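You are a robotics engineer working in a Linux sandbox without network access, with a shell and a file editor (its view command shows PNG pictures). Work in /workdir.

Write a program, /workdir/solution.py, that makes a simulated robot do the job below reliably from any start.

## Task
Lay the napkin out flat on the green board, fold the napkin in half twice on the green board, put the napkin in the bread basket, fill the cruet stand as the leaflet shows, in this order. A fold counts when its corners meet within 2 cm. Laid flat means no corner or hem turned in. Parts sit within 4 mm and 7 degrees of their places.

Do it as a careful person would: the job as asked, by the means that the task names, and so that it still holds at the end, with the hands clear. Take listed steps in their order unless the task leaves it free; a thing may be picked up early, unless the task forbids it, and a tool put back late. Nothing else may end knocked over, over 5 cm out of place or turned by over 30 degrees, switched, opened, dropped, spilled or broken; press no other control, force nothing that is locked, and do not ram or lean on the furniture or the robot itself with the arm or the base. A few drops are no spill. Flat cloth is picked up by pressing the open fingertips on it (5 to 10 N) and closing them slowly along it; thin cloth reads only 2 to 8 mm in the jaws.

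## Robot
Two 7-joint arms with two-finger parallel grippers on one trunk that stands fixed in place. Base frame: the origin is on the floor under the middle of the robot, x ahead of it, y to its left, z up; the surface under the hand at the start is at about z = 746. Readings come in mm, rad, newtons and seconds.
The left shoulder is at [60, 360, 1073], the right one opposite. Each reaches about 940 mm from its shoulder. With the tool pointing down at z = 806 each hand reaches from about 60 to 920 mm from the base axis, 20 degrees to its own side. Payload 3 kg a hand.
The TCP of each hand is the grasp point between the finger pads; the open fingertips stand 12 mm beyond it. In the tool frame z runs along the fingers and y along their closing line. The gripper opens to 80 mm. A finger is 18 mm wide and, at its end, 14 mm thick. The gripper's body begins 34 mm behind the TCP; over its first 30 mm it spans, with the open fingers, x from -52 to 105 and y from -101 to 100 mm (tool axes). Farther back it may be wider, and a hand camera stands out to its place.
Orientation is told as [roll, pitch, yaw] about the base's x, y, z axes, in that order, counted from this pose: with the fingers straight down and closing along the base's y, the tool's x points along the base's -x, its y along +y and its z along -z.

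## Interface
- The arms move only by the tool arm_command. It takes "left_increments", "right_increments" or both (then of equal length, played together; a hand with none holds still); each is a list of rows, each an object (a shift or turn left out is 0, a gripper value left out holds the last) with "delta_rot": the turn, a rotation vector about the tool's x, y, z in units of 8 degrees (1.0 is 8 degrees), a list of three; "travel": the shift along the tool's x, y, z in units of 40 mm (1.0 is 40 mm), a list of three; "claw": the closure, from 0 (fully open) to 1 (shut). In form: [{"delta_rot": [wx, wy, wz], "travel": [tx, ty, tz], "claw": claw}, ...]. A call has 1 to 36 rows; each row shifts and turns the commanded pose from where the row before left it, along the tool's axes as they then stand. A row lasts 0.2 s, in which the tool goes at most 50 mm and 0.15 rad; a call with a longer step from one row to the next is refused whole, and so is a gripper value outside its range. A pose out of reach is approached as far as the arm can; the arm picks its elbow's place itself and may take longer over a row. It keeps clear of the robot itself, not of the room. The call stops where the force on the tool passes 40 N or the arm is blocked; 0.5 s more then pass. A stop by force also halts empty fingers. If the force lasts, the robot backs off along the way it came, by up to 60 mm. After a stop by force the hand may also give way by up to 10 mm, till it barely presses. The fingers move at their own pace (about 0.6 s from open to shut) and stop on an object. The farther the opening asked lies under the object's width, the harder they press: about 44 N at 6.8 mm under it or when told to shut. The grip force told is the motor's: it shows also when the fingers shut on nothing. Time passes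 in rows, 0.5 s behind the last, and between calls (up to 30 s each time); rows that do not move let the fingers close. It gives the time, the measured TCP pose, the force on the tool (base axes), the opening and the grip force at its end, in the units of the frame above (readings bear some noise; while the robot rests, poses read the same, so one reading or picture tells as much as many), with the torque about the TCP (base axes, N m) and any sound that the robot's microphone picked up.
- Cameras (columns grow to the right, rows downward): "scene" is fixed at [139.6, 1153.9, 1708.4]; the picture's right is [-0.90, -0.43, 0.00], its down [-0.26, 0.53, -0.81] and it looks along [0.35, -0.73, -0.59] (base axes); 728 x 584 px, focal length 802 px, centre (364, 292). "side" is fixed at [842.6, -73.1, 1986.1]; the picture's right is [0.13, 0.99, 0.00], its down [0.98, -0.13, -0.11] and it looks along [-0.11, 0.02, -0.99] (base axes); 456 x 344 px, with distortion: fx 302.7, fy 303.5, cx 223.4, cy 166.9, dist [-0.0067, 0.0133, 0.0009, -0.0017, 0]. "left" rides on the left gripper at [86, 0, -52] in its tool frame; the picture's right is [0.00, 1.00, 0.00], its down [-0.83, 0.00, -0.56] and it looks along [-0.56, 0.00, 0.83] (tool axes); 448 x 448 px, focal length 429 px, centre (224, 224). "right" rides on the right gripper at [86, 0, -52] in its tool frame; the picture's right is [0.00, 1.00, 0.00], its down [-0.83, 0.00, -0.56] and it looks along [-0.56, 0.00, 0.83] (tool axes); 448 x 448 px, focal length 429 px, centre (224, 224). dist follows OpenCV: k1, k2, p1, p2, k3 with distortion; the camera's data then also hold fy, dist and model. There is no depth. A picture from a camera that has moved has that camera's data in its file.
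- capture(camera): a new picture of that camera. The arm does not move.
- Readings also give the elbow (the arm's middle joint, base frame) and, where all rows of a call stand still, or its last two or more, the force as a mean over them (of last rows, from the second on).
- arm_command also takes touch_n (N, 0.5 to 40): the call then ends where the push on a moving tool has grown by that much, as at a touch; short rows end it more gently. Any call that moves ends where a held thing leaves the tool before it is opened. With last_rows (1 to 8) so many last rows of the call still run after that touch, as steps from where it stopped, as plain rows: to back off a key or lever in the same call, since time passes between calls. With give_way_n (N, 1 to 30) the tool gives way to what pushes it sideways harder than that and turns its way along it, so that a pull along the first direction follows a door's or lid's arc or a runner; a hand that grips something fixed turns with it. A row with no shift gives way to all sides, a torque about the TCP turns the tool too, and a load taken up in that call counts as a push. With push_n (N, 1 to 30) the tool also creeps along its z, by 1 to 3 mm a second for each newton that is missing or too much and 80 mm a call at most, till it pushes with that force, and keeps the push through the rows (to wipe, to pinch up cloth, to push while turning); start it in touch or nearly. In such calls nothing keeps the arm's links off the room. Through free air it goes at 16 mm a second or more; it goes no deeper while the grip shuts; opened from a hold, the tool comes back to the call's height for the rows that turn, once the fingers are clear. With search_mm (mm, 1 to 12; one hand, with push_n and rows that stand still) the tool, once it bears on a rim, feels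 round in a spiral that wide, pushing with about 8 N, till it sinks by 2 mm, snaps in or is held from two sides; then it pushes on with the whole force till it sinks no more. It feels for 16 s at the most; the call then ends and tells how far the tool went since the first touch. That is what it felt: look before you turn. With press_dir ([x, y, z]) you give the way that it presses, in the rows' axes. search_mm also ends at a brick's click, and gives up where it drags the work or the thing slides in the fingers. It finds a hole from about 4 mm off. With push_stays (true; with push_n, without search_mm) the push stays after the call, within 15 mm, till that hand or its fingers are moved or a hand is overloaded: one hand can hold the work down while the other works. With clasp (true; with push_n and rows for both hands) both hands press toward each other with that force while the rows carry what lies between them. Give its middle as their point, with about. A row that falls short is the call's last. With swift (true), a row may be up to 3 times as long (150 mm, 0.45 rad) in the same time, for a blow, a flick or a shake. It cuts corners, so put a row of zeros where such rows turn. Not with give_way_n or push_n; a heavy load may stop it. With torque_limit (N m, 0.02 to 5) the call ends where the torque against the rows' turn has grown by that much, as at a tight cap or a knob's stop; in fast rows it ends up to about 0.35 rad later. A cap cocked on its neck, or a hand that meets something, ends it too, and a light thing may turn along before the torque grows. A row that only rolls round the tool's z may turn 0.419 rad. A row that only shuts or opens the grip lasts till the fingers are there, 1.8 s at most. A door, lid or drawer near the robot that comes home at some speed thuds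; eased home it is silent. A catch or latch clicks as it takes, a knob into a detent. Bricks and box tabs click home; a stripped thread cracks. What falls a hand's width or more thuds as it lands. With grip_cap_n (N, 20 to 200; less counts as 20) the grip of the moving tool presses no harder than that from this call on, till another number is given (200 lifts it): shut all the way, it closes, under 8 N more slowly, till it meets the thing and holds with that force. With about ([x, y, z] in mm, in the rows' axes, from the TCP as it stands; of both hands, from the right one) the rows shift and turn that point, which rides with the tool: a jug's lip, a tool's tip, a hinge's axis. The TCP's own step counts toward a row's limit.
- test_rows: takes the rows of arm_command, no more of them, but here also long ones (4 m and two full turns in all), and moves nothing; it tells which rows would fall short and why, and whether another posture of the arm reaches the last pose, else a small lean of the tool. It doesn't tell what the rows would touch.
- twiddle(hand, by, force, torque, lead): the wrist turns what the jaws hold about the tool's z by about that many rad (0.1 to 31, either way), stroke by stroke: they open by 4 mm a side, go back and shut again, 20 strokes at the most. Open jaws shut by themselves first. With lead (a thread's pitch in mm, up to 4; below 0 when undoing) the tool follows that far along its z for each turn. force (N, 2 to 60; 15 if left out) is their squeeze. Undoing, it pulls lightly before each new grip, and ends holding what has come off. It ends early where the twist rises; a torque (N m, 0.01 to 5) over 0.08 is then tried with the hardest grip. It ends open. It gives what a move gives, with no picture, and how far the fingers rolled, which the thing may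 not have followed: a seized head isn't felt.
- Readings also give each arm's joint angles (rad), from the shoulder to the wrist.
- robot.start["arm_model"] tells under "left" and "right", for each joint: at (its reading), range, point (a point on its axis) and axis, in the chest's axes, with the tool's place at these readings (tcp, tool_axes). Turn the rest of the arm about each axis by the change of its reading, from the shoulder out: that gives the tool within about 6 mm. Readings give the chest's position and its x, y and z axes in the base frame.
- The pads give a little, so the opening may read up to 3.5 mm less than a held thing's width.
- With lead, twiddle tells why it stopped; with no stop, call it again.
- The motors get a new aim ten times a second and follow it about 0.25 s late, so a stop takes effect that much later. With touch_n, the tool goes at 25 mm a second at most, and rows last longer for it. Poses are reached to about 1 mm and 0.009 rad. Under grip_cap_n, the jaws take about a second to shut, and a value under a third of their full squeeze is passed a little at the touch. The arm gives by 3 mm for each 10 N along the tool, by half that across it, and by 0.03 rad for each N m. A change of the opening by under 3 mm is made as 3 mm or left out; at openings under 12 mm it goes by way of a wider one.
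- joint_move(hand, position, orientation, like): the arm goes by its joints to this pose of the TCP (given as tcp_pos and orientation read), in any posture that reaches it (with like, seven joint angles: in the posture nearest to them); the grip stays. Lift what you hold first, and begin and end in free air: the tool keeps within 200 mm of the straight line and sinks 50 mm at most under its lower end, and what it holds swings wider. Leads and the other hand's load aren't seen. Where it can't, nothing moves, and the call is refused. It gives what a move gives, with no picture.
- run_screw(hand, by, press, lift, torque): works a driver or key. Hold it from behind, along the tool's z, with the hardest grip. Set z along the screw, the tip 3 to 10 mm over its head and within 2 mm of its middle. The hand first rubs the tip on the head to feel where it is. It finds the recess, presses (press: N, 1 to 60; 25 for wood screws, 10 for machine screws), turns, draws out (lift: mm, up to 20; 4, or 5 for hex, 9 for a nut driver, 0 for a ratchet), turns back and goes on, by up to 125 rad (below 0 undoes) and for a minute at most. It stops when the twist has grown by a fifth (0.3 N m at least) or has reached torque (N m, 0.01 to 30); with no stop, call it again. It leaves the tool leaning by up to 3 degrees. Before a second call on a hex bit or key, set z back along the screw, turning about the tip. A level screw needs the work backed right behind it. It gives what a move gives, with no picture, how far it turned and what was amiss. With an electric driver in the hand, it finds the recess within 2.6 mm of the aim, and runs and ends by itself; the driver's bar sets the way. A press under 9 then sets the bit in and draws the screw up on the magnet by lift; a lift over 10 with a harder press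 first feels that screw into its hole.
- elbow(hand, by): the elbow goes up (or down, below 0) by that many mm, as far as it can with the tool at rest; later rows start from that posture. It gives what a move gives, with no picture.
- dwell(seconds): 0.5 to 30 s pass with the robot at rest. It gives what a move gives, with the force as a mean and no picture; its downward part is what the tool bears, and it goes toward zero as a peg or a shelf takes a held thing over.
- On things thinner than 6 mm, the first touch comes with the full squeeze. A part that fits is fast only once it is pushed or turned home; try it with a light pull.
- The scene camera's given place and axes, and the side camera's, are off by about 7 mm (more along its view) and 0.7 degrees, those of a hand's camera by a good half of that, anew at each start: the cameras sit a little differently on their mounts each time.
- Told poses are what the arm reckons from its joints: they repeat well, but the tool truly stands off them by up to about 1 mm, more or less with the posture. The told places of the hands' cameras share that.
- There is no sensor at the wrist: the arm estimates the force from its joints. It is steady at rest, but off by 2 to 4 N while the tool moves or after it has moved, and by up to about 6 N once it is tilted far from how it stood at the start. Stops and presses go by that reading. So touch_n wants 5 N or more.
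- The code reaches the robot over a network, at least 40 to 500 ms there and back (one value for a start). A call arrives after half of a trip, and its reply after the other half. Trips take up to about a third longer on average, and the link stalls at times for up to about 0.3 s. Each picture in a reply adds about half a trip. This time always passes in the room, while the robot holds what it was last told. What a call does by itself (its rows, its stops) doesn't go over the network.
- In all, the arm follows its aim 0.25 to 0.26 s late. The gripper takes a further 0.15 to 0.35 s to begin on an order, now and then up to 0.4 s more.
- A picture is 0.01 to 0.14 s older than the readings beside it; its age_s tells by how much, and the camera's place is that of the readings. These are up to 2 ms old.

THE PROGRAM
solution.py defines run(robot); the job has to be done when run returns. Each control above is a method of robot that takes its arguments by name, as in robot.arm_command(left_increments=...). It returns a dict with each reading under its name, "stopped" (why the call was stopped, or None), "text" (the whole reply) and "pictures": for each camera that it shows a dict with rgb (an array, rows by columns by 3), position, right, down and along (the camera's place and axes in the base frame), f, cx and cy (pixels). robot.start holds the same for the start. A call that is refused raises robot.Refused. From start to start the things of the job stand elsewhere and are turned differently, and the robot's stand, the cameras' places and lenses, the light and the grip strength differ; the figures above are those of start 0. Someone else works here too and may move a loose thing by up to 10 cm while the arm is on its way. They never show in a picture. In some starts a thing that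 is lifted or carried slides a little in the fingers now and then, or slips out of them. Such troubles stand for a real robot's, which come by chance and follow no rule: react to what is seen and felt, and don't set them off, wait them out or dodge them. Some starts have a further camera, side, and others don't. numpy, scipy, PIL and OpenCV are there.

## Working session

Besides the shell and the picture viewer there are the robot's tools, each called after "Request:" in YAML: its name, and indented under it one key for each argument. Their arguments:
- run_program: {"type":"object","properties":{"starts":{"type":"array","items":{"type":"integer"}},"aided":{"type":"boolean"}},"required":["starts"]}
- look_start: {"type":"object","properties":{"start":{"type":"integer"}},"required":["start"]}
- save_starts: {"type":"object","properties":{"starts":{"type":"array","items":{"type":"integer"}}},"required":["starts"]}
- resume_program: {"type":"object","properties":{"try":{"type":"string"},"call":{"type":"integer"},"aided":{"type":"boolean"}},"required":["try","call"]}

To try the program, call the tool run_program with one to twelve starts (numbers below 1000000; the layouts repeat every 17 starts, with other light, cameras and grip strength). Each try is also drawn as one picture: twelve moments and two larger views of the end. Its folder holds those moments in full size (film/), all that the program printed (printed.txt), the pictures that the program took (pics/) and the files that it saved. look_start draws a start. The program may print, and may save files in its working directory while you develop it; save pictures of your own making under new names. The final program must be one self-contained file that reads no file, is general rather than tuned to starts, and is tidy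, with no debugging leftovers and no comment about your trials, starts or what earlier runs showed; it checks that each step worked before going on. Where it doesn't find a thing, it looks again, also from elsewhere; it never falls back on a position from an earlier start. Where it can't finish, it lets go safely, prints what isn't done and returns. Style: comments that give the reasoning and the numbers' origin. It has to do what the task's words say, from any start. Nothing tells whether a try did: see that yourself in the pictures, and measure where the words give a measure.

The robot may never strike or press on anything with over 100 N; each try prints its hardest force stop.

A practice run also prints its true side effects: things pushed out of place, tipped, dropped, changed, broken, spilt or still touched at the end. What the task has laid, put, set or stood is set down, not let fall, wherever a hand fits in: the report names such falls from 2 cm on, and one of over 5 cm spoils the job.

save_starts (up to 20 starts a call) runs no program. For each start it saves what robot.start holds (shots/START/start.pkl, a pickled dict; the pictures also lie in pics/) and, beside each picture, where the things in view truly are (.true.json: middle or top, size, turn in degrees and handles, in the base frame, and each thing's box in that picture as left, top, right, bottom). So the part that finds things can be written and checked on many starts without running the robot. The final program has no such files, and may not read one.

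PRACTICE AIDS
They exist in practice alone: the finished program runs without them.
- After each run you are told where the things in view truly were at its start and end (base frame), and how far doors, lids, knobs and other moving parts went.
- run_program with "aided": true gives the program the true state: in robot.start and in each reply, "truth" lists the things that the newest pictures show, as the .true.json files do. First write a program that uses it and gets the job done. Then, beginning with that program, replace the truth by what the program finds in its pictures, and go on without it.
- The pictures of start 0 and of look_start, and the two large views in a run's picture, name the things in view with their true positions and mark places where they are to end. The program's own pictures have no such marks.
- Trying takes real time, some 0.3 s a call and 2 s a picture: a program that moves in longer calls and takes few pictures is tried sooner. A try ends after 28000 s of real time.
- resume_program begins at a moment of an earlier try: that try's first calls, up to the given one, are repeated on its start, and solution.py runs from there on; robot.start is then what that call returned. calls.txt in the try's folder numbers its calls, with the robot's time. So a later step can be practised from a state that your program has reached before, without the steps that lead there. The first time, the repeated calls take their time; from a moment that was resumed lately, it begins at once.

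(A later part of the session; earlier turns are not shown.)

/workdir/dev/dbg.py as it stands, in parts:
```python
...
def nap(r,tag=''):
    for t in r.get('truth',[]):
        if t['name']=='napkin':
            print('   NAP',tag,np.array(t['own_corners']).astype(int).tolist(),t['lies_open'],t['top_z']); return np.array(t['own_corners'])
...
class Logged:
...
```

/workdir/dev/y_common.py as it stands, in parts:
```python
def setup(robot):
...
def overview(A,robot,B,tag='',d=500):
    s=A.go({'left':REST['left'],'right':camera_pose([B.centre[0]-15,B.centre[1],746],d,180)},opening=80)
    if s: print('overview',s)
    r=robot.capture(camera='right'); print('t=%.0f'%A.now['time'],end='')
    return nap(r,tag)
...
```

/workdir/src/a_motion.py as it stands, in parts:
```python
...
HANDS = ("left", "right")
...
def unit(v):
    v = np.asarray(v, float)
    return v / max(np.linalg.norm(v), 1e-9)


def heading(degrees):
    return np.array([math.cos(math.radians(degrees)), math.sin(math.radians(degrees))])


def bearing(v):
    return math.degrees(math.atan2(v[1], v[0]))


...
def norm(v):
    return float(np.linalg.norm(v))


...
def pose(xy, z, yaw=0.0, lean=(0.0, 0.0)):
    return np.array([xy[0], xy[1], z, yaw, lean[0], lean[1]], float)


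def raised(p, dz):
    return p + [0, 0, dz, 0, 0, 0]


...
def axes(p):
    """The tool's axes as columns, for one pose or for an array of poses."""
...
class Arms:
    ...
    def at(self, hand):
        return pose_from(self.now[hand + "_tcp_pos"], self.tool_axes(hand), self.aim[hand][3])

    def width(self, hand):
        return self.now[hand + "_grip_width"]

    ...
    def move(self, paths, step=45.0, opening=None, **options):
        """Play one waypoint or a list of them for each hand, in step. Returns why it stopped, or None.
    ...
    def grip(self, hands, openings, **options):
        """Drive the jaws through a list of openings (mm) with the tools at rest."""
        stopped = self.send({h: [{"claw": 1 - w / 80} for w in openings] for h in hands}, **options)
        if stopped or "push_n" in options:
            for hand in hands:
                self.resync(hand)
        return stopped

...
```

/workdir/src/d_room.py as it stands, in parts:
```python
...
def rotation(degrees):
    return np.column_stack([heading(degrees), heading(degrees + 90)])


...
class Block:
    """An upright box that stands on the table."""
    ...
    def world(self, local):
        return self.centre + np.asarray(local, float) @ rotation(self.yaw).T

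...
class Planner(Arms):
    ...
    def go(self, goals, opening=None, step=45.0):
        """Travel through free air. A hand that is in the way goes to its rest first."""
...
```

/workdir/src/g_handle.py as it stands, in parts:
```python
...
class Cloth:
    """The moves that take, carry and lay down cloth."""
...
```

```bash
cd /workdir; cat src/b_camera.py src/c_body.py src/d_room.py src/g_handle.py
```

```text
# ----------------------------------------------------------------------------- cameras

CAMERA_AT = np.array([86.0, 0.0, -52.0])    # on the hand, in tool axes
CAMERA_TILT = 34.3                          # degrees between its view and the fingers


def camera_pose(target, distance, yaw, slant=0.0):
    """The pose that sees a point from that far, from straight above or slanted forward by some degrees."""
    p = pose((0, 0), 0, yaw, heading(yaw) * (slant - CAMERA_TILT))
    along = np.r_[heading(yaw) * math.sin(math.radians(slant)), -math.cos(math.radians(slant))]
    p[:3] = np.asarray(target, float) - along * distance - axes(p) @ CAMERA_AT
    return p


class View:
    """A picture with its pinhole camera."""

    def __init__(self, picture, tool_axes=None):
        self.rgb = np.asarray(picture["rgb"])
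        self.focal = picture["f"]
        self.centre = np.array([picture["cx"], picture["cy"]]) - 0.5
        self.told_position = np.array(picture["position"], float)
        self.told_frame = np.column_stack([picture[k] for k in ("right", "down", "along")])
        self.correct(np.zeros(6))

    def correct(self, mount):
        """Apply the mount's error: a shift (mm) and a turn (degrees), both in the camera's own axes."""
        self.position = self.told_position + self.told_frame @ mount[:3]
        self.frame = self.told_frame @ Rotation.from_rotvec(mount[3:], degrees=True).as_matrix()

    def project(self, points):
        local = (np.asarray(points, float) - self.position) @ self.frame
        return local[..., :2] / np.maximum(local[..., 2:], 1e-3) * self.focal + self.centre

    def rays(self, pixels):
        flat = (np.asarray(pixels, float) - self.centre) / self.focal
        return np.concatenate([flat, np.ones_like(flat[..., :1])], -1) @ self.frame.T

    def on_level(self, pixels, z):
        rays = self.rays(pixels)
        return (self.position + rays * ((z - self.position[2]) / np.minimum(rays[..., 2:], -1e-3)))[..., :2]


# ----------------------------------------------------------------------------- reach and clearance

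SHOULDER = {"left": np.array([60.0, 360.0, 1073.0]), "right": np.array([60.0, -360.0, 1073.0])}
ARM_SPAN = 719.0        # shoulder to wrist centre with the arm straight, from the arm model
WRIST_BACK = 207.0      # the wrist centre lies this far behind the TCP ...
WRIST_ASIDE = 88.0      # ... and this far off the tool's axis, toward the shoulder
# Joint 7 turns from -209 to 119 degrees (mirrored on the right); 15 degrees are kept in hand.
YAW_RANGE = {"left": (-194.0, 104.0), "right": (-104.0, 194.0)}


def wrist_centres(hand, poses):
    z = axes(poses)[..., 2]
    on_axis = poses[..., :3] - WRIST_BACK * z
    home = SHOULDER[hand] - on_axis
    home -= z * (home * z).sum(-1, keepdims=True)
    return on_axis + WRIST_ASIDE * home / np.linalg.norm(home, axis=-1, keepdims=True)


def reach_left(hand, poses):
    """How many mm of reach are to spare at each pose; negative where the wrist cannot turn that far."""
    poses = np.asarray(poses, float)
    arm = wrist_centres(hand, poses) - SHOULDER[hand]
    turn = poses[..., 3] - np.degrees(np.arctan2(arm[..., 1], arm[..., 0]))
    low, high = YAW_RANGE[hand]
    spare = ARM_SPAN - np.linalg.norm(arm, axis=-1)
    return np.where((turn < low) | (turn > high), -100.0, spare)


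def box_points(x, y, z, pitch):
    """Points on the faces of a box given by its three ranges."""
    ticks = [np.linspace(a, b, max(2, math.ceil(abs(b - a) / pitch) + 1)) for a, b in (x, y, z)]
    grid = np.stack(np.meshgrid(*ticks, indexing="ij"), -1)
    inner = np.zeros(grid.shape[:3], bool)
    inner[1:-1, 1:-1, 1:-1] = True
    return grid[~inner]


def finger_points(opening):
    """The pads are 18 x 14 mm; toward the body the fingers bend outward by 12 mm."""
    half = opening / 2
    finger = np.vstack([box_points((-9, 9), (half, half + 14), (-6, 12), 6),
                        box_points((-10, 10), (half + 10, half + 20), (-15, -15), 6),
                        box_points((-11, 11), (half + 12, half + 26), (-34, -24), 8)])
    return np.vstack([finger, finger * [1, -1, 1]])


def body_points():
    """The gripper behind the fingers, as measured in pictures of one hand taken by the other."""
    around = np.array([heading(a) for a in range(0, 360, 20)])
    parts = [box_points((-20, 20), (-102, 102), (-62, -34), 10),
             box_points((-27, 27), (-102, 102), (-122, -76), 16),
             box_points((-52, -25), (-16, 16), (-90, -54), 10),
             box_points((76, 110), (-16, 16), (-93, -58), 11)]
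    parts += [box_points((x, x), (-8, 8), (-122 + 0.45 * x, -106 + 0.45 * x), 16) for x in range(30, 80, 10)]
    parts += [np.column_stack([around * radius, np.full(len(around), z)])
              for radius, z in ((46, -120), (90, -125), (90, -155), (46, -190), (60, -230), (60, -300))]
    return np.vstack(parts)


BODY = body_points()


def hand_points(poses, points):
    poses = np.asarray(poses, float)
    return poses[..., None, :3] + points @ np.swapaxes(axes(poses), -1, -2)


def arm_points(hand, p):
    """A coarse outline of hand, wrist and forearm, as centres and radii of balls."""
    tool = np.array([[0, y, z] for y in (-75, -25, 25, 75) for z in (-55, -95)] +
                    [[0, 0, -5], [93, 0, -75], [-35, 0, -72], [0, 0, -150], [0, 0, -210], [0, 0, -260]], float)
    radii = [33] * 8 + [30, 25, 25, 85, 55, 55] + [85, 70, 70]
    wrist = wrist_centres(hand, p)
    elbow = (wrist + SHOULDER[hand]) / 2 + [0, 0, 180]
    forearm = [wrist + (elbow - wrist) * k for k in (0, 0.3, 0.6)]
    return np.vstack([hand_points(p, tool), forearm]), np.array(radii, float)


def gap_between_arms(left, right):
    (a, ra), (b, rb) = arm_points("left", left), arm_points("right", right)
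    return float((np.linalg.norm(a[:, None] - b[None], axis=-1) - ra[:, None] - rb[None]).min())


# ----------------------------------------------------------------------------- obstacles and paths

BOARD_Z = 746.0             # the top of the board, as the task gives it
TABLE_Z = BOARD_Z - 6       # the board is 6 mm thick
REST = {"left": pose((400, 430), 1100), "right": pose((400, -430), 1100)}


def rotation(degrees):
    return np.column_stack([heading(degrees), heading(degrees + 90)])


def outside(*excess):
    """Signed distance from a solid, given by how far each of its bounds is passed."""
    return np.sqrt(sum(np.maximum(e, 0) ** 2 for e in excess)) + np.minimum(np.maximum.reduce(excess), 0)


class Block:
    """An upright box that stands on the table."""

    def __init__(self, centre, yaw, half, top):
        self.centre, self.yaw, self.half, self.top = np.array(centre, float), yaw, np.array(half, float), top

    def local(self, points):
        return (np.asarray(points, float)[..., :2] - self.centre) @ rotation(self.yaw)

    def world(self, local):
        return self.centre + np.asarray(local, float) @ rotation(self.yaw).T

    def corners(self):
        return self.world(self.half * [[1, 1], [-1, 1], [-1, -1], [1, -1]])

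    def distance(self, points):
        beyond = np.abs(self.local(points)) - self.half
        return outside(beyond[..., 0], beyond[..., 1], points[..., 2] - self.top)


class Post:
    """An upright cylinder that stands on the table."""

    def __init__(self, centre, radius, top):
        self.centre, self.radius, self.top = np.array(centre, float), radius, top

    def distance(self, points):
        return outside(np.linalg.norm(points[..., :2] - self.centre, axis=-1) - self.radius, points[..., 2] - self.top)


class LeafletZone:
    """The leaflet, 265 mm high, leans back by 27 degrees from a foot behind the board's far left half."""

    def __init__(self, board):
        self.board = board

    def distance(self, points):
        ahead, aside = np.moveaxis(self.board.local(points), -1, 0)
        face = (self.board.half[0] - ahead) * math.cos(0.44) + (points[..., 2] - TABLE_Z) * math.sin(0.44)
        return outside(face, -40 - aside, points[..., 2] - (TABLE_Z + 270))


class Planner(Arms):
    """Arms that find their way round what stands on the table, and round each other."""

    def __init__(self, robot):
        super().__init__(robot)
        self.obstacles = []

    def clearance(self, poses, opening, obstacles=None):
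        """The least gap between the hand and the room, for each pose. Fingertips may touch the table."""
        points = hand_points(poses, np.vstack([BODY, finger_points(opening)]))
        gap = points[..., :len(BODY), 2].min(-1) - BOARD_Z
        for obstacle in self.obstacles if obstacles is None else obstacles:
            gap = np.minimum(gap, obstacle.distance(points).min(-1))
        return gap

    def passable(self, paths, opening):
        tracks = {}
        for hand in HANDS:
            path = np.vstack([self.aim[hand], *paths.get(hand, [])])
            tracks[hand] = blend(path, np.linspace(0, len(path) - 1, 43))
            if hand in paths:
                gap = self.clearance(tracks[hand], max(opening or 0, self.width(hand)))
                reach = reach_left(hand, tracks[hand])
                if gap.min() < min(15, gap[0] - 1, gap[-1] - 1) or reach.min() < min(5, reach[0] - 1, reach[-1] - 1):
                    return False
        gap = [gap_between_arms(*pair) for pair in zip(tracks["left"][::3], tracks["right"][::3])]
        return min(gap) >= min(20, gap[0] - 1, max(gap[-1] - 1, 0))

    def route(self, goals, opening):
        """The lowest clear way to the goals: straight, or up, across and down, drawn in if the reach is short."""
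        ways = [{hand: [goal] for hand, goal in goals.items()}]
        for pull, height in itertools.product((0.0, 0.12, 0.3), (850, 920, 990, 1060, 1130)):
            ways.append({})
            for hand, goal in goals.items():
                ends = [raised(p, max(0.0, height - p[2])) for p in (self.aim[hand], goal)]
                for end in ends:
                    end[:2] += pull * (REST[hand][:2] - end[:2])
                ways[-1][hand] = ends + [goal]
        return next((way for way in ways if self.passable(way, opening)), None)

    def go(self, goals, opening=None, step=45.0):
        """Travel through free air. A hand that is in the way goes to its rest first."""
        way = self.route(goals, opening)
        if way is None:
            for hand in sorted(HANDS, key=lambda h: h in goals):
                aside = self.route({hand: REST[hand]}, None)
                if way is None and aside is not None and not self.move(aside, step):
                    way = self.route(goals, opening)
        return "no clear way" if way is None else self.move(way, step, opening)


# ----------------------------------------------------------------------------- handling cloth

PINCH_OPENING = 44.0    # a shorter span of flat cloth does not buckle: the fingers just slide over it
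PINCH_OVERLAP = 7.0     # the outer fingertip (14 mm thick) stands half on the cloth
FINGERTIP = 13.5        # the TCP's height when the fingertips rest on one layer


def backed(p, distance):
    """The pose drawn back along its own fingers."""
    return p - np.r_[axes(p)[:, 2] * distance, 0, 0, 0]


class Pinch:
    """Where and how a hand takes the cloth: `inward` points from the outer finger to the inner one."""

    def __init__(self, p, inward, cost):
        self.pose, self.inward, self.cost = p, inward, cost


class Cloth:
    """The moves that take, carry and lay down cloth."""

    def __init__(self, arms, board):
        self.arms, self.board = arms, board

    def surface(self, xy):
        return BOARD_Z if np.all(np.abs(self.board.local(xy)) < self.board.half) else TABLE_Z

    def feasible(self, hand, poses, opening):
        good = reach_left(hand, poses) > 10
        if good.any():
            good[good] = self.arms.clearance(poses[good], opening) > 6
        return good

    def pinches(self, hand, spots, opening=PINCH_OPENING):
        """All ways to pinch at one of the spots (edge point, inward direction, cost), the best first."""
        found = []
        for edge, inward, cost in spots:
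            xy = edge + inward * (PINCH_OVERLAP + opening / 2)
            for half_turns, lean in itertools.product((-2, -1, 0, 1), (0, 8, -8, 16, -16, 24, -24, 32, -32)):
                yaw = wrap(bearing(inward) - 90, 180) + 180 * half_turns
                p = pose(xy, self.surface(xy) + FINGERTIP, yaw, heading(yaw) * lean)
                found.append(Pinch(p, inward, cost + 1.5 * abs(lean)))
        good = self.feasible(hand, np.array([f.pose for f in found]), opening)
        return sorted(itertools.compress(found, good), key=lambda f: f.cost)

    def holds(self, hand, xy, z, yaw, lean=(0.0, 0.0), opening=PINCH_OPENING):
        """Poses (with their costs) that hold the cloth at a point, as near as can be to a wanted attitude."""
        turns = (0, 12, -12, 25, -25, 40, -40, 60, -60, 90, -90)
        leans = [(0, 0)] + [heading(a) * k for k in (11, 22, 33) for a in range(0, 360, 45)]
        found = [(0.5 * abs(t) + norm(extra), pose(xy, z, yaw + t, np.add(lean, extra))) for t in turns for extra in leans]
        good = self.feasible(hand, np.array([p for _, p in found]), opening)
        return sorted(itertools.compress(found, good), key=lambda f: f[0])

    def take(self, pinches, opening=PINCH_OPENING, share=1.0):
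        """Press the fingertips on and close them. The tools follow, so that the inner fingers stay put."""
        arms = self.arms
        if (arms.go({h: backed(p.pose, 50) for h, p in pinches.items()}, opening) or
                arms.move({h: backed(p.pose, 3) for h, p in pinches.items()}, step=20)):
            return False
        arms.grip(pinches, [opening] * 9, push_n=10, give_way_n=1, grip_cap_n=20)
        rows = {}
        for hand, pinch in pinches.items():
            follow = (axes(pinch.pose).T @ np.r_[pinch.inward, 0] * share * opening / 2 / 10 / 40).tolist()
            closing = [{"claw": 1 - w / 80, "travel": follow} for w in np.linspace(opening, 0, 11)[1:]]
            rows[hand] = closing + [{"claw": 1.0}] * 2
        arms.send(rows, push_n=9)
        for hand in pinches:
            arms.resync(hand)
        return all(self.holding(hand) for hand in pinches)

    def holding(self, hand):
        return 0.5 < self.arms.width(hand) < 20
```

```bash
cd /workdir; cat dev/exp.sh dev/dbg.py dev/y_common.py dev/y_pair.py dev/y_e.py dev/y22.py
```

```text
#!/bin/bash
# usage: dev/exp.sh file.py  -> solution.py = sources + debug helpers + experiment
cd /workdir; cat src/[a-y]_*.py dev/dbg.py "$@" > solution.py; python3 -m py_compile solution.py

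import pickle, time, os
def nap(r,tag=''):
    for t in r.get('truth',[]):
        if t['name']=='napkin':
            print('   NAP',tag,np.array(t['own_corners']).astype(int).tolist(),t['lies_open'],t['top_z']); return np.array(t['own_corners'])
def truth(r,name):
    return next((t for t in r.get('truth',[]) if t['name']==name),None)
class Logged:
    def __init__(s,robot,verbose=True):
        s.r=robot; s.start=robot.start; s.Refused=robot.Refused; s.v=verbose; s.n=0
    def __getattr__(s,name):
        f=getattr(s.r,name)
        def call(**k):
            r=f(**k); s.n+=1
            if name=='arm_command' and s.v:
                hs=[h for h in HANDS if h+'_increments' in k]
                print('  #%d t=%.0f'%(s.n,r['time']),*['%s %s F%s w%.1f'%(h[0],r[h+'_tcp_pos'],r[h+'_ft_force'],r[h+'_grip_width']) for h in hs],{a:b for a,b in k.items() if 'incr' not in a} or '',(r['stopped'] or '')[:110])
            return r
        return call
def setup(robot):
    A=Planner(robot)
    r=robot.capture(camera='scene')
    t=truth(r,'green board') or truth(robot.start,'green board')
    B=Block((t.get('top') or t['centre'])[:2],0,(205,210),746)
    k=truth(r,'bread basket')
    A.obstacles=[Block(B.world((0,612)),0,(600,400),885),LeafletZone(B)]
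    if k: A.obstacles.append(Block((k.get('top') or k['centre'])[:2],k['yaw'],(123,123),782))
    return A,B
def pinch_options(A,hand,xy,closing,op,spread=(0,10,-10,20,-20,30,-30,45,-45),z0=746):
    ps=[];cost=[]
    for d in spread:
        for k in (-360,-180,0,180):
            yaw=wrap(closing+d-90)+k
            for lean in (0,8,-8,16,-16,24,-24,32,-32):
                ps.append(pose(xy,z0+13,yaw,heading(yaw)*lean)); cost.append(abs(d)+1.5*abs(lean))
    ps=np.array(ps);cost=np.array(cost)
    ok=reach_left(hand,ps)>8
    ps,cost=ps[ok],cost[ok]
    ok=A.clearance(ps,op)>6
    ps,cost=ps[ok],cost[ok]
    return ps[np.argsort(cost)]
def back(p,d): 
    q=p.copy(); q[:3]-=axes(p)[:,2]*d; return q
def pinch(A,ps,op,push=7,n=8):
    s=A.go({h:back(p,45) for h,p in ps.items()},opening=op)
    if s: print('go',s); raise SystemExit
    A.move({h:back(p,3) for h,p in ps.items()},step=20)
    A.grip(list(ps),[op]*2+list(np.linspace(op,0,n+1))[1:]+[0,0],push_n=push,grip_cap_n=20)
    print('pinch',[(h,p.round().tolist(),A.width(h),A.at(h)[2].round(1)) for h,p in ps.items()])
def overview(A,robot,B,tag='',d=500):
    s=A.go({'left':REST['left'],'right':camera_pose([B.centre[0]-15,B.centre[1],746],d,180)},opening=80)
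    if s: print('overview',s)
    r=robot.capture(camera='right'); print('t=%.0f'%A.now['time'],end='')
    return nap(r,tag)
def sideview(A,robot,xy,yaw,tag='',d=330,slant=50,hand='right'):
    s=A.go({hand:camera_pose([xy[0],xy[1],750],d,yaw,slant)},opening=80)
    if s: print('side',s)
    return robot.capture(camera=hand)
def close_rows(A,h,w,op,n,share):
    """share: how much of op/2 the tool travels along w while closing"""
    t=axes(A.aim[h]).T@np.r_[w,0]*(share*op/2/n/40)
    rows=[{'claw':1-op/80}]*2+[{'claw':1-x/80,'travel':t.tolist()} for x in np.linspace(op,0,n+1)[1:]]+[{'claw':1}]*2
    return rows
def corner_spots(tip,e1,e2,prefer):
    """closing from along e1 (prefer=-45) to along e2 (+45)"""
    diag=unit(e1+e2); s=np.sign(e1[0]*e2[1]-e1[1]*e2[0]); out=[]
    for phi in (-45,-30,-15,0,15,30,45):
        d=heading(bearing(diag)+s*phi); n=heading(bearing(d)-90*s*np.sign(phi))
        out.append((tip+n*20*abs(phi)/45,d,abs(phi-prefer)*.5))
    return out
def pair_plan(C,spots,ends,z,lean=(0,0),keep=False):
    """spots: hand->spots; ends: hand->xy"""
    mid={h:spots[h][len(spots[h])//2][0] for h in HANDS}; best={}
    for h,o in (HANDS,HANDS[::-1]):
        s=bearing(mid[o]-mid[h]); rho=wrap(bearing(ends[o]-ends[h])-s); L=[]
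        for p in C.pinches(h,spots[h])[:8]:
            delta=rho+wrap(s-p.pose[3],180)
            L+=[(p.cost+c,p,q) for c,q in C.holds(h,ends[h],z,p.pose[3]+delta,lean)[:4]]
        best[h]=sorted(L,key=lambda x:x[0])[:14]
    for a,b in sorted(itertools.product(best['left'],best['right']),key=lambda ab:ab[0][0]+ab[1][0]):
        if gap_between_arms(a[1].pose,b[1].pose)>10 and gap_between_arms(a[2],b[2])>10:
            print('plan',a[0],a[1].pose.round(),a[2].round(),b[0],b[1].pose.round(),b[2].round())
            return {'left':a[1],'right':b[1]},{'left':a[2],'right':b[2]}
    print('no plan',len(best['left']),len(best['right'])); raise SystemExit
def iron(A,C,h,tip,out,z=746,gap=2,force=10,yaws=None):
    best=None
    for yaw in yaws or [wrap(bearing(out),180)+k for k in (-180,0,180)]:
        L=C.holds(h,tip-out*22,z+13.5+gap,yaw,opening=0)
        if L and (best is None or L[0][0]<best[0]): best=L[0]
    q=best[1]; s=q.copy(); s[:2]=tip-out*75
    print('iron',q.round(),A.go({h:raised(s,40)},opening=0))
    A.move({h:[s,q]},step=12); A.grip([h],[0]*4,push_n=force); A.move({h:raised(A.aim[h],50)},step=25)
def fold(A,C,robot,K,moves,prefer,height=85,endlean=25,z=766):
    """moves: hand->(corner, partner along moving hem, target corner, target's partner)"""
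    P={};Q={}
    for h,(i,j,k,l) in moves.items():
        e1,e2=unit(K[j]-K[i]),unit(K[k]-K[i]); f1,f2=unit(K[l]-K[k]),-e2
        best=None
        for p in C.pinches(h,corner_spots(K[i],e1,e2,prefer[h]))[:8]:
            closed=p.pose[:2]+p.inward*22; ab=np.linalg.solve(np.column_stack([e1,e2]),closed-K[i])
            L=C.holds(h,K[k]+ab[0]*f1+ab[1]*f2,z,p.pose[3],-e2*endlean)
            if L and (best is None or L[0][0]+p.cost<best[0]): best=(L[0][0]+p.cost,p,L[0][1])
        P[h],Q[h]=best[1:]; print(h,best[0],P[h].pose.round(),Q[h].round())
    ok=C.take(P); print(ok,[A.width(h) for h in HANDS])
    if not ok: raise SystemExit
    W={}
    for h in P:
        s=A.aim[h]; W[h]=[]
        for t,up in ((.03,.3),(.15,.65),(.35,.95),(.55,1),(.8,.75),(.95,.35),(1,0)):
            W[h].append(raised(s+(Q[h]-s)*t,up*height))
    print(A.passable(W,0),A.move(W,step=20))
    return P,Q
def carry(A,goal,rise):
    """swing the pair to goal poses keeping their distance"""
    s=dict(A.aim); W={h:[] for h in HANDS}; half=norm(s['left'][:2]-s['right'][:2])/2
    b0=bearing(s['left']-s['right']); b1=bearing(goal['left']-goal['right'])
    for t in np.linspace(0,1,7)[1:]:
        m={h:s[h]+(goal[h]-s[h])*t for h in HANDS}; mid=(m['left'][:2]+m['right'][:2])/2
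        for h,k in zip(HANDS,(1,-1)):
            m[h][:2]=mid+k*half*heading(b0+wrap(b1-b0)*t); W[h].append(m[h])
    print('carry',A.passable(W,0),A.move(W,step=30))
def midfold(A,C,robot,a,b,end_mid,end_line,travel,drop,op=44,lean=0):
    """a: left hand's point, b: right hand's; end_line: bearing right->left at the end; travel: unit"""
    n=heading(bearing(a-b)+90); half=norm(a-b)/2; cand={}
    for h,xy,k in (('left',a,1),('right',b,-1)):
        e=end_mid+k*half*heading(end_line); cand[h]=[]
        for p in C.pinches(h,[(xy-n*(7+op/2),n,0)],op)[:18]:
            rho=wrap(end_line-bearing(a-b))
            cand[h]+=[(c+p.cost,p,q) for c,q in C.holds(h,e,766,p.pose[3]+rho,rotation(rho)@p.pose[4:]*.5,opening=24)[:4]]
    for l,r in sorted(itertools.product(cand['left'],cand['right']),key=lambda x:x[0][0]+x[1][0]):
        if gap_between_arms(l[1].pose,r[1].pose)>5 and gap_between_arms(l[2],r[2])>5: break
    else: print('none'); raise SystemExit
    P={'left':l[1],'right':r[1]}; Q={'left':l[2],'right':r[2]}
    print([(P[h].pose.round().tolist(),Q[h].round().tolist()) for h in HANDS])
    ok=C.take(P,op,0.01); print(ok,[A.width(h) for h in HANDS])
    if not ok: raise SystemExit
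    A.move({h:raised(A.aim[h],drop+20) for h in HANDS},step=20)
    nap(robot.capture(camera='scene'),'hang')
    at=lambda d,z:{h:Q[h]+np.r_[-travel*d,z,0,0,0] for h in HANDS}
    carry(A,at(drop+50,drop+15),0)
    W=[at(drop+20,drop-10),at(70,45),at(30,12),at(0,0)]
    print(A.move({h:[w[h] for w in W] for h in HANDS},step=20))
    nap(robot.capture(camera='scene'),'laid')
    A.grip(HANDS,[20,20])
    A.move({h:A.aim[h]+np.r_[travel*25,45,0,0,0] for h in HANDS},step=15)
def reachable(h,p):
    p=p.copy(); d=unit(p[:2]-SHOULDER[h][:2])
    for _ in range(14):
        if not -99<reach_left(h,p)<15: break
        p[4:]+=4*d
    return p
def rows_to(A,h,goal):
    a=A.aim[h]; R=axes(a)
    return [{'travel':(R.T@(goal[:3]-a[:3])/40).tolist(),'delta_rot':(Rotation.from_matrix(R.T@axes(goal)).as_rotvec(degrees=True)/8).tolist()}]
def release(A,inward,op=44,push=4):
    rows={}
    for h,w in inward.items():
        t=(axes(A.aim[h]).T@np.r_[-w,0]*op/2/8/40).tolist()
        rows[h]=[{'claw':1.}]*3+[{'claw':1-x/80,'travel':t} for x in np.linspace(0,op,9)[1:]]+[{}]*2
    A.send(rows,push_n=push)
    for h in rows: A.resync(h)
    A.move({h:backed(A.aim[h],45) for h in rows},step=25)
def zfold(A,C,robot,P,travel,hem,L,inset,ident,back=(0,0)):
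    """P pinches held; final travel direction (bearing); hem = wanted middle of the lower hem; L = hanging length"""
    s=dict(A.aim); half=norm(s['left'][:2]-s['right'][:2])/2; b0=bearing(s['left']-s['right']); b1=travel-90; rho=wrap(b1-b0); t=heading(travel)
    Q={h:C.holds(h,hem-t*inset+k*half*heading(b1),764,s[h][3]+rho,rotation(rho)@s[h][4:])[0][1] for h,k in zip(HANDS,(1,-1))}
    print('Q',[Q[h].round().tolist() for h in HANDS],'gap',gap_between_arms(Q['left'],Q['right']))
    def at(d,z,k=0):
        out={}
        for h in HANDS:
            q=Q[h]+np.r_[-t*(d-inset),z,0,0,0]; q[4:]*=max(k,half<80); out[h]=reachable(h,q)
        return out
    def play(W,step=25):
        W={h:[w[h] for w in W] for h in HANDS}; print('play',A.passable(W,0),A.move(W,step=step))
    A.move({h:raised(A.aim[h],25) for h in HANDS},step=15)
    mid=(s['left'][:2]+s['right'][:2])/2; body=heading(b0-90)
    play([{h:s[h]+np.r_[body*L*.35,L*.75,0,0,0] for h in HANDS},{h:s[h]+np.r_[body*L*.35,L+15,0,0,0] for h in HANDS}],35)
    carry(A,at(-50,L+10),0)
    nap(robot.capture(camera='scene'),'hang')
    play([at(-25,L-25),at(70,L-85),at(185,L-175),at(185,L-185),at(130,100,.5),at(80,70,1)])
    K=nap(robot.capture(camera='scene'),'half')[:,:2]; robot.capture(camera='left'); robot.capture(camera='right')
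    shift=(K[ident[0]]+K[ident[1]])/2-hem+np.array(back); print('shift',shift)
    for h in HANDS: Q[h][:2]+=shift
    play([at(inset+12,25,1),at(inset,6,1),at(inset,0,1)],15)
    nap(robot.capture(camera='scene'),'down')
    release(A,{h:rotation(A.aim[h][3]-P[h].pose[3])@P[h].inward for h in HANDS})
def by_tip(xy,z,yaw,n,tilt,op,side=0):
    p=pose((0,0),0,yaw,n*tilt+heading(yaw)*side); R=axes(p); y=R[:,1]*np.sign(R[:2,1]@n)
    p[:3]=np.r_[xy,z]+y*op/2-R[:,2]*12
    return p
def feel_edge(A,B):
    h='right'; y=B.centre[1]-200; x=B.centre[0]-205-42
    A.go({h:pose((x-35,y),800,90)},0); A.move({h:pose((x-30,y),742,90)},step=20)
    s=A.move({h:pose((x+5,y),742,90)},step=3,touch_n=5); print('edge',s,A.at(h).round(1),A.force(h),'board edge',B.centre[0]-205)
    e=A.at(h)[0]+14; A.move({h:[pose((x-30,y),742,90),pose((x-35,y),800,90)]},step=20); return e
def slide(A,P,c0,c1,turn,op=50):
    """P: hand->pose pressing; rigid move of centre c0 to c1 with a turn"""
    print(A.go({h:raised(p,40) for h,p in P.items()},op) or '',end=''); A.move({h:raised(p,4) for h,p in P.items()},step=20); A.grip(list(P),[op]*7,push_n=8,give_way_n=1,grip_cap_n=20)
    W={h:[pose(c0+(c1-c0)*k+rotation(turn*k)@(A.aim[h][:2]-c0),A.aim[h][2],A.aim[h][3]+turn*k,A.aim[h][4:]) for k in np.linspace(0,1,7)[1:]] for h in P}
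    s=A.move(W,step=12,push_n=8); print('slide',s or '',[A.at(h).round().tolist() for h in P]); A.move({h:raised(A.aim[h],40) for h in P},step=20)
def edge_grasp(A,look,E,yaws,edge,tail=20,tilt=35,op=60,side=0):
    H=list(E); n=heading(0); X={h:min(E[h][0]+tail+2,edge-5) for h in H}
    f=lambda h,dx,z,op=op,t=tilt:by_tip((X[h]+dx,E[h][1]),740+z,yaws[h],n,t,op,side)
    print(A.go({h:f(h,-55,30) for h in H},op) or '',end=''); print(A.move({h:[f(h,-50,-24),f(h,0,-24)] for h in H},step=12) or '',end=''); look('under')
    A.move({h:f(h,0,8) for h in H},step=6); look('lift')
    A.move({h:f(h,0,8,0) for h in H},step=4,opening=[op,0]); A.grip(H,[0]*4); print('w',[A.width(h) for h in H],'tail',[X[h]-E[h][0] for h in H]); look('closed')
    return {h:X[h]-E[h][0]-1 for h in H}
def fold_over(A,look,E,T,yaws,tail,end_tilt=-10,hz=14):
    H=list(E); n={h:unit(T[h]-E[h]) for h in H}; far={h:norm(T[h]-E[h]) for h in H}
    f=lambda h,d,z,op,tilt:by_tip(E[h]+n[h]*d,746+z,yaws[h]+bearing(n[h]),n[h],tilt,op)
    def g(h,a,r,t=0):
        R=far[h]/2-tail[h]-6
        return f(h,far[h]/2+6-math.cos(math.radians(a))*R*r,10+math.sin(math.radians(a))*R*r,0,t)
    print(A.move({h:[g(h,15,1,35),g(h,35,.97,30),g(h,60,.95,20),g(h,85,.93,10),g(h,110,.88,0),g(h,135,.86,end_tilt/2),g(h,155,.9,end_tilt)] for h in H},step=18) or '',end=''); look('near')
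    A.move({h:[f(h,far[h]-tail[h]-1,hz,0,end_tilt)] for h in H},step=8); look('down')
    A.move({h:f(h,far[h]-tail[h]-1,hz,50,end_tilt*.5) for h in H},step=5,opening=[0,50]); A.grip(H,[50]*2); look('open')
    A.move({h:raised(A.aim[h],50) for h in H},step=20); look('free')
def run(robot):
    robot=Logged(robot,0); A,B=setup(robot); C=Cloth(A,B)
    S=lambda tag:nap(robot.capture(camera='scene'),tag)
    def look(tag): S(tag); [robot.capture(camera=h) for h in HANDS]
    A.obstacles=A.obstacles[1:]+[Block(B.world((0,628)),0,(600,400),885)]
    K=S('start')[:,:2]; yaws={'left':-90,'right':90}; edge=feel_edge(A,B)
    c=(K[0]+K[1])/2; b=bearing(K[0]-K[1])-90
    slide(A,{h:pose(c+rotation(b)@(90,k*115),760,yaws[h]+b) for h,k in zip(HANDS,(1,-1))},c,np.array([edge-32,B.centre[1]]),-b,op=0)
    K=S('dragged')[:,:2]; overview(A,robot,B)
    E={h:K[0]+(K[1]-K[0])*k for h,k in (('left',.13),('right',.87))}; T={h:K[3]+(K[2]-K[3])*k for h,k in (('left',.13),('right',.87))}
    tail=edge_grasp(A,look,E,yaws,edge); fold_over(A,look,E,T,yaws,tail)
    overview(A,robot,B)
```

```bash
cd /workdir; ls runs | tail -5; cat runs/047_start0/printed.txt; tail -32 runs/047_start0/calls.txt | cut -c1-150; ls runs/047_start0/pics | grep png; cat dev/tile.py dev/base.py dev/crop.py
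```

```text
043_start0
044_start0
045_start0
046_start0
047_start0
   NAP start [[469, 190, 747], [451, -131, 749], [782, -152, 747], [791, 183, 755]] 0.98 758.0
edge stopped in row 9 (right hand): the force on the tool changed by as much as was asked; the commanded pose now lies on the row's line, as far along as the tool got [ 3.868e+02 -1.598e+02  7.418e+02  8.990e+01  1.000e-01 -1.000e-01] [-0.3 -0.9  0.4] board edge 440.0
slide  [[460.0, 155.0, 760.0, -91.0, 0.0, -0.0], [460.0, -74.0, 759.0, 90.0, 1.0, 0.0]]
   NAP dragged [[389, 202, 713], [395, -118, 710], [700, -126, 747], [696, 209, 755]] 0.95 755.0
t=225   NAP  [[389, 202, 713], [395, -118, 710], [700, -126, 747], [696, 209, 755]] 0.95 755.0
   NAP under [[386, 198, 716], [396, -120, 710], [700, -126, 747], [695, 209, 755]] 0.93 755.0
   NAP lift [[383, 191, 732], [394, -118, 710], [700, -126, 747], [695, 209, 755]] 0.94 755.0
w [1.8, 0.0] tail [np.float64(6.020000000000039), np.float64(1.579999999999984)]
   NAP closed [[379, 189, 732], [393, -118, 710], [700, -126, 747], [695, 209, 755]] 0.95 755.0
   NAP near [[656, 208, 815], [445, 30, 749], [691, -124, 747], [709, 211, 755]] 0.59 816.0
   NAP down [[705, 208, 761], [461, 36, 749], [695, -120, 747], [713, 215, 756]] 0.58 767.0
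   NAP open [[711, 207, 756], [462, 37, 749], [695, -120, 747], [715, 214, 758]] 0.58 767.0
   NAP free [[711, 207, 756], [462, 37, 749], [695, -120, 747], [715, 214, 758]] 0.58 767.0
t=264   NAP  [[711, 207, 756], [462, 37, 749], [695, -120, 747], [715, 214, 758]] 0.58 767.0
124 233.1 s arm_command
125 233.3 s capture
126 233.7 s capture
127 234.1 s capture
128 236.2 s arm_command
129 236.4 s capture
130 236.8 s capture
131 237.2 s capture
132 239.7 s arm_command
133 241.8 s arm_command
134 242.1 s capture
135 242.4 s capture
136 242.8 s capture
137 248.1 s arm_command
138 248.3 s capture
139 248.8 s capture
140 249.1 s capture
141 251.6 s arm_command
142 251.8 s capture
143 252.2 s capture
144 252.6 s capture
145 254.5 s arm_command
146 255.6 s arm_command
147 255.9 s capture
148 256.2 s capture
149 256.6 s capture
150 258.1 s arm_command
151 258.4 s capture
152 258.7 s capture
153 259.1 s capture
154 264.2 s arm_command
155 264.4 s capture
146_scene.png
147_scene.png
148_scene.png
159_scene.png
161_right.png
165_scene.png
166_left.png
167_right.png
169_scene.png
170_left.png
171_right.png
174_scene.png
175_left.png
176_right.png
178_scene.png
179_left.png
180_right.png
182_scene.png
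183_left.png
184_right.png
187_scene.png
188_left.png
189_right.png
191_scene.png
192_left.png
193_right.png
195_right.png
import sys,cv2,numpy as np
def tile(ims,cols,size=None,labels=None):
    out=[]
    for i,im in enumerate(ims):
        if size: 
            k=size/max(im.shape[:2]); im=cv2.resize(im,None,fx=k,fy=k,interpolation=cv2.INTER_CUBIC if k>1 else cv2.INTER_AREA)
        if im.ndim==2: im=cv2.cvtColor(im,cv2.COLOR_GRAY2BGR)
        im=im.copy()
        if labels: cv2.putText(im,str(labels[i]),(4,16),0,.5,(0,255,255),1,cv2.LINE_AA)
        out.append(im)
    H=max(i.shape[0] for i in out); W=max(i.shape[1] for i in out)
    cols=min(cols,len(out)); rows=-(-len(out)//cols)
    M=np.zeros((rows*H,cols*W,3),np.uint8)
    for i,im in enumerate(out): M[i//cols*H:i//cols*H+im.shape[0],i%cols*W:i%cols*W+im.shape[1]]=im
    return M
if __name__=='__main__':
    out,cols,size,*fs=sys.argv[1:]
    cv2.imwrite(out,tile([cv2.imread(f) for f in fs],int(cols),int(size),['/'.join(f.split('/')[-3:]).replace('pics/','').replace('runs/','') for f in fs]))
import glob,json,os,sys,pickle
import numpy as np,cv2
sys.path.insert(0,'/workdir/dev')
from tile import tile
exec(''.join(open(f).read() for f in sorted(glob.glob('/workdir/src/[a-y]_*.py'))))
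def loadpic(f):
    d=json.load(open(f[:-4]+'.json')); d['rgb']=cv2.imread(f)[...,::-1].copy(); return d
def loadview(f): return View(loadpic(f))
def save(name,im): cv2.imwrite('/workdir/view/'+name+'.png',im[...,::-1] if im.ndim==3 else im)
import sys,cv2,numpy as np
sys.path.insert(0,'/workdir/dev'); from tile import tile
cols=int(sys.argv[1]); fs=sys.argv[2:]
ims=[cv2.imread(f)[190:448] for f in fs]
cv2.imwrite('/workdir/view/a.png',np.vstack([np.hstack((ims[i:i+cols]+[ims[0]*0]*cols)[:cols]) for i in range(0,len(ims),cols)]))
```

```bash
cd /workdir; P=runs/047_start0/pics; python3 dev/tile.py view/a.png 4 400 $P/161_right.png $P/166_left.png $P/170_left.png $P/175_left.png $P/167_right.png $P/171_right.png $P/188_left.png $P/195_right.png; sed -n 108,126p runs/047_start0/calls.txt
```

```text
108 201.0 s capture
109 201.4 s capture
110 201.9 s capture
111 205.2 s arm_command
112 206.5 s arm_command
113 209.0 s arm_command
114 210.6 s arm_command
115 213.5 s arm_command
116 214.7 s arm_command
117 216.8 s arm_command
118 219.4 s arm_command
119 220.6 s arm_command
120 220.8 s capture
121 225.1 s arm_command
122 225.3 s capture
123 230.5 s arm_command
124 233.1 s arm_command
125 233.3 s capture
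126 233.7 s capture
```

View /workdir/view/a.png

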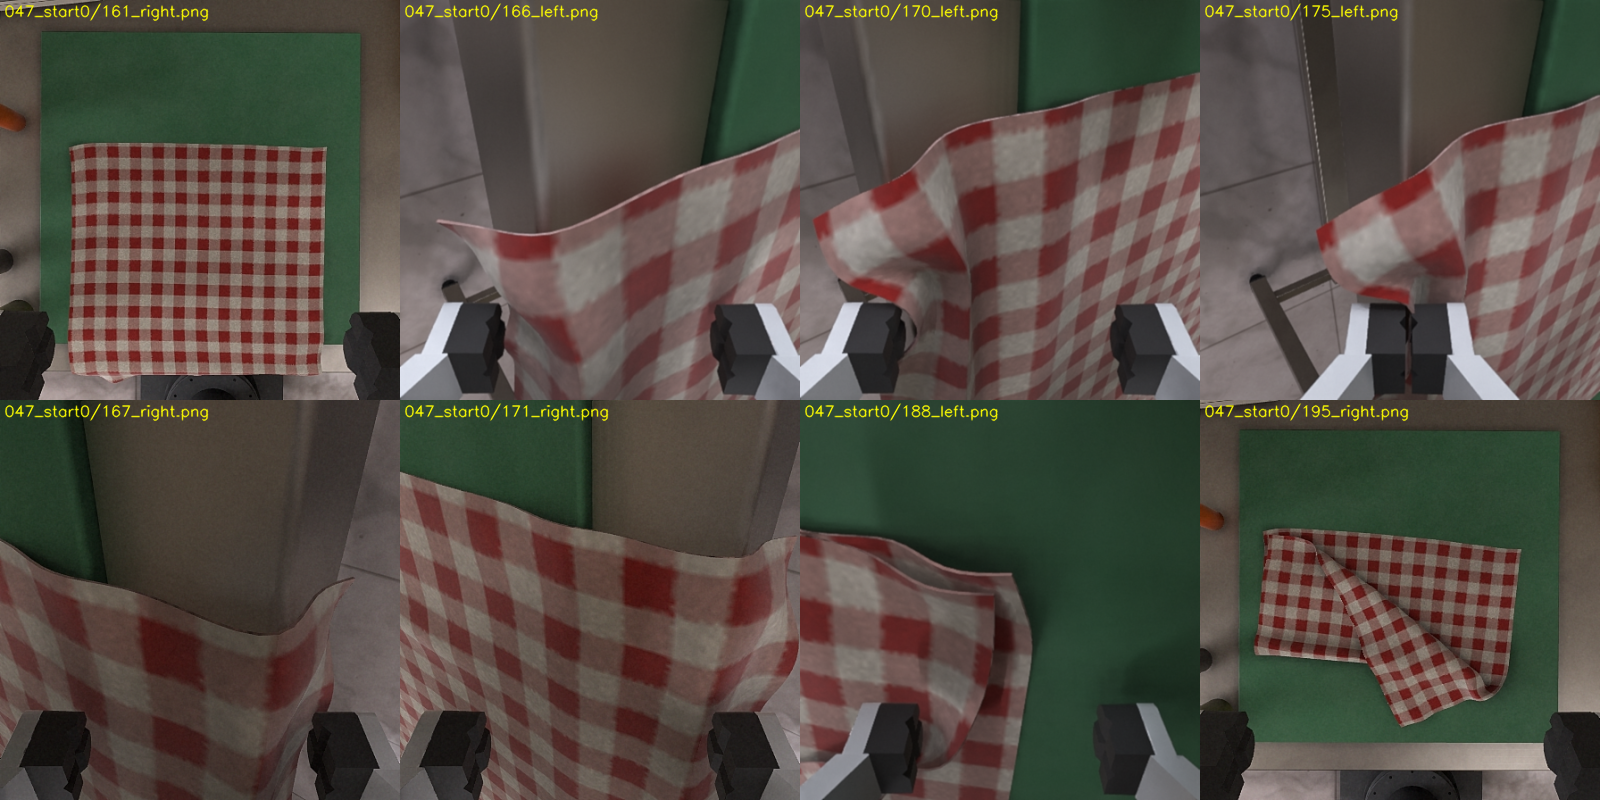

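```bash
cd /workdir; cat > dev/y_e.py <<'EOF'
def by_tip(xy,z,yaw,n,tilt,op,side=0):
    p=pose((0,0),0,yaw,n*tilt+heading(yaw)*side); R=axes(p); y=R[:,1]*np.sign(R[:2,1]@n)
    p[:3]=np.r_[xy,z]+y*op/2-R[:,2]*12
    return p
def slide(A,P,c0,c1,turn,op=0):
    """P: hand->pose pressing; rigid move of centre c0 to c1 with a turn"""
    print(A.go({h:raised(p,40) for h,p in P.items()},op) or '',end=''); A.move({h:raised(p,4) for h,p in P.items()},step=20); A.grip(list(P),[op]*7,push_n=8,give_way_n=1,grip_cap_n=20)
    W={h:[pose(c0+(c1-c0)*k+rotation(turn*k)@(A.aim[h][:2]-c0),A.aim[h][2],A.aim[h][3]+turn*k,A.aim[h][4:]) for k in np.linspace(0,1,7)[1:]] for h in P}
    s=A.move(W,step=12,push_n=8); print('slide',s or '',[A.at(h).round().tolist() for h in P]); A.move({h:raised(A.aim[h],40) for h in P},step=20)
def edge_grasp(A,look,Y,yaws,edge,tilt=40,op=70,deep=30,gap=3):
    H=list(Y); n=heading(0)
    f=lambda h,dx,z,op=op,t=tilt:by_tip((edge-gap+dx,Y[h]),740+z,yaws[h],n,t,op)
    print(A.go({h:f(h,-45,30) for h in H},op) or '',end=''); print(A.move({h:[f(h,-40,-deep),f(h,0,-deep)] for h in H},step=12) or '',end=''); look('under')
    A.move({h:f(h,0,6) for h in H},step=6); look('lift')
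    A.move({h:f(h,0,6,0) for h in H},step=4,opening=[op,0]); A.grip(H,[0]*4); print('w',[A.width(h) for h in H]); look('closed')
def fold_over(A,look,E,T,yaws,tail,end_tilt=-10,hz=14):
    H=list(E); n={h:unit(T[h]-E[h]) for h in H}; far={h:norm(T[h]-E[h]) for h in H}
    f=lambda h,d,z,op,tilt:by_tip(E[h]+n[h]*d,746+z,yaws[h]+bearing(n[h]),n[h],tilt,op)
    def g(h,a,r,t=0):
        R=far[h]/2-tail[h]-6
        return f(h,far[h]/2+6-math.cos(math.radians(a))*R*r,10+math.sin(math.radians(a))*R*r,0,t)
    print(A.move({h:[g(h,15,1,35),g(h,35,.97,30),g(h,60,.95,20),g(h,85,.93,10),g(h,110,.88,0),g(h,135,.86,end_tilt/2),g(h,155,.9,end_tilt)] for h in H},step=18) or '',end=''); look('near')
    A.move({h:[f(h,far[h]-tail[h]-1,hz,0,end_tilt)] for h in H},step=8); look('down')
    A.move({h:f(h,far[h]-tail[h]-1,hz,50,end_tilt*.5) for h in H},step=5,opening=[0,50]); A.grip(H,[50]*2); look('open')
    A.move({h:raised(A.aim[h],50) for h in H},step=20); look('free')
EOF
cat > dev/y22.py <<'EOF'
def run(robot):
    robot=Logged(robot,0); A,B=setup(robot); C=Cloth(A,B)
    S=lambda tag:nap(robot.capture(camera='scene'),tag)
    def look(tag): S(tag); [robot.capture(camera=h) for h in HANDS if tag in ('under','lift','closed','down')]
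    A.obstacles=A.obstacles[1:]+[Block(B.world((0,628)),0,(600,400),885)]
    K=S('start')[:,:2]; yaws={'left':-90,'right':90}; edge=400.; over=20
    c=(K[0]+K[1])/2; b=bearing(K[0]-K[1])-90
    slide(A,{h:pose(c+rotation(b)@(90,k*115),760,yaws[h]+b) for h,k in zip(HANDS,(1,-1))},c,np.array([edge-over,B.centre[1]]),-b,op=0)
    K=S('dragged')[:,:2]; overview(A,robot,B)
    K[:2,0]=edge-over
    E={h:K[0]+(K[1]-K[0])*k for h,k in (('left',.13),('right',.87))}; T={h:K[3]+(K[2]-K[3])*k for h,k in (('left',.13),('right',.87))}
    edge_grasp(A,look,{h:E[h][1] for h in E},yaws,edge); fold_over(A,look,E,T,yaws,{h:over-4 for h in E})
    overview(A,robot,B)
EOF
dev/exp.sh dev/y_common.py dev/y_e.py dev/y22.py
```

```text
(no output)
```

Request:
resume_program:
  try: "034"
  call: 108
  aided: true

```text
refused: try: one of 036_start0, 037_start0, 038_start0, 039_start0, 040_start0, 041_start0, 042_start0, 043_start0, 044_start0, 045_start0, 046_start0, 047_start0
```

Request:
resume_program:
  try: "047_start0"
  call: 108
  aided: true

```text
start 0: the program ran to its end; ended at 254 s after 37 calls; force stops 0; side effects: none; picture: runs/048_start0/film.png
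truly, at the start (base frame, mm): napkin middle [586.0, -309.0, 758.0], its own corners [[638.0, -295.0, 740.0], [674.0, -344.0, 762.0], [602.0, -392.0, 778.0], [512.0, -215.0, 741.0]], 29% lying open; green board top [645.0, 40.0, 746.0], turned 90.0 degrees; bread basket top [860.0, -352.0, 745.0], turned -89.0 degrees; cruet stand middle [739.0, 482.0, 796.0], turned -112.0 degrees; oil cruet middle [476.0, 279.0, 810.0], turned -132.0 degrees; chilli oil bottle middle [731.0, 284.0, 789.0], turned -150.0 degrees; vinegar cruet middle [606.0, 373.0, 810.0], turned -104.0 degrees; salt shaker middle [603.0, 552.0, 773.0], turned 129.0 degrees; toothpick holder middle [612.0, 479.0, 771.0], turned -154.0 degrees; pepper shaker middle [548.0, 302.0, 773.0], turned 99.0 degrees; cruet stand leaflet middle [965.0, 375.0, 873.0], turned -84.0 degrees
truly, at the end (base frame, mm): napkin middle [637.0, 45.0, 747.0], its own corners [[720.0, 200.0, 759.0], [708.0, -117.0, 762.0], [713.0, -124.0, 747.0], [714.0, 209.0, 757.0]], 51% lying open; green board top [645.0, 40.0, 746.0], turned 90.0 degrees; bread basket top [860.0, -352.0, 745.0], turned -89.0 degrees; cruet stand middle [739.0, 482.0, 796.0], turned -112.0 degrees; oil cruet middle [476.0, 279.0, 810.0], turned -132.0 degrees; chilli oil bottle middle [731.0, 284.0, 789.0], turned -150.0 degrees; vinegar cruet middle [606.0, 373.0, 810.0], turned -104.0 degrees; salt shaker middle [603.0, 552.0, 773.0], turned 129.0 degrees; toothpick holder middle [612.0, 479.0, 771.0], turned -154.0 degrees; pepper shaker middle [548.0, 302.0, 773.0], turned 99.0 degrees
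   NAP start [[469, 190, 747], [451, -131, 749], [782, -152, 747], [791, 183, 755]] 0.98 758.0
slide  [[471.0, 155.0, 760.0, -89.0, 0.0, -0.0], [471.0, -74.0, 759.0, 90.0, -0.0, 0.0]]
   NAP dragged [[389, 201, 727], [385, -119, 731], [712, -126, 747], [708, 209, 755]] 0.98 755.0
t=217   NAP  [[389, 201, 727], [385, -119, 731], [712, -126, 747], [708, 209, 755]] 0.98 755.0
   NAP under [[389, 201, 727], [385, -119, 731], [712, -126, 747], [708, 209, 755]] 0.98 755.0
   NAP lift [[382, 197, 740], [382, -112, 743], [712, -126, 747], [708, 209, 755]] 0.98 763.0
w [1.5, 1.5]
   NAP closed [[392, 189, 743], [386, -117, 743], [712, -126, 747], [708, 209, 755]] 0.97 757.0
   NAP near [[666, 203, 804], [651, -117, 817], [713, -126, 747], [707, 209, 755]] 0.51 820.0
   NAP down [[711, 193, 764], [685, -119, 773], [713, -126, 747], [710, 208, 755]] 0.51 773.0
   NAP open [[720, 200, 759], [708, -117, 762], [713, -124, 747], [714, 209, 757]] 0.51 763.0
   NAP free [[720, 200, 759], [708, -117, 762], [713, -124, 747], [714, 209, 757]] 0.51 763.0
t=253   NAP  [[720, 200, 759], [708, -117, 762], [713, -124, 747], [714, 209, 757]] 0.51 763.0
```

```bash
cd /workdir; P=runs/048_start0/pics; python3 dev/tile.py view/a.png 5 360 $(ls $P/*_left.png $P/*_right.png | tail -10)
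```

```text
(no output)
```

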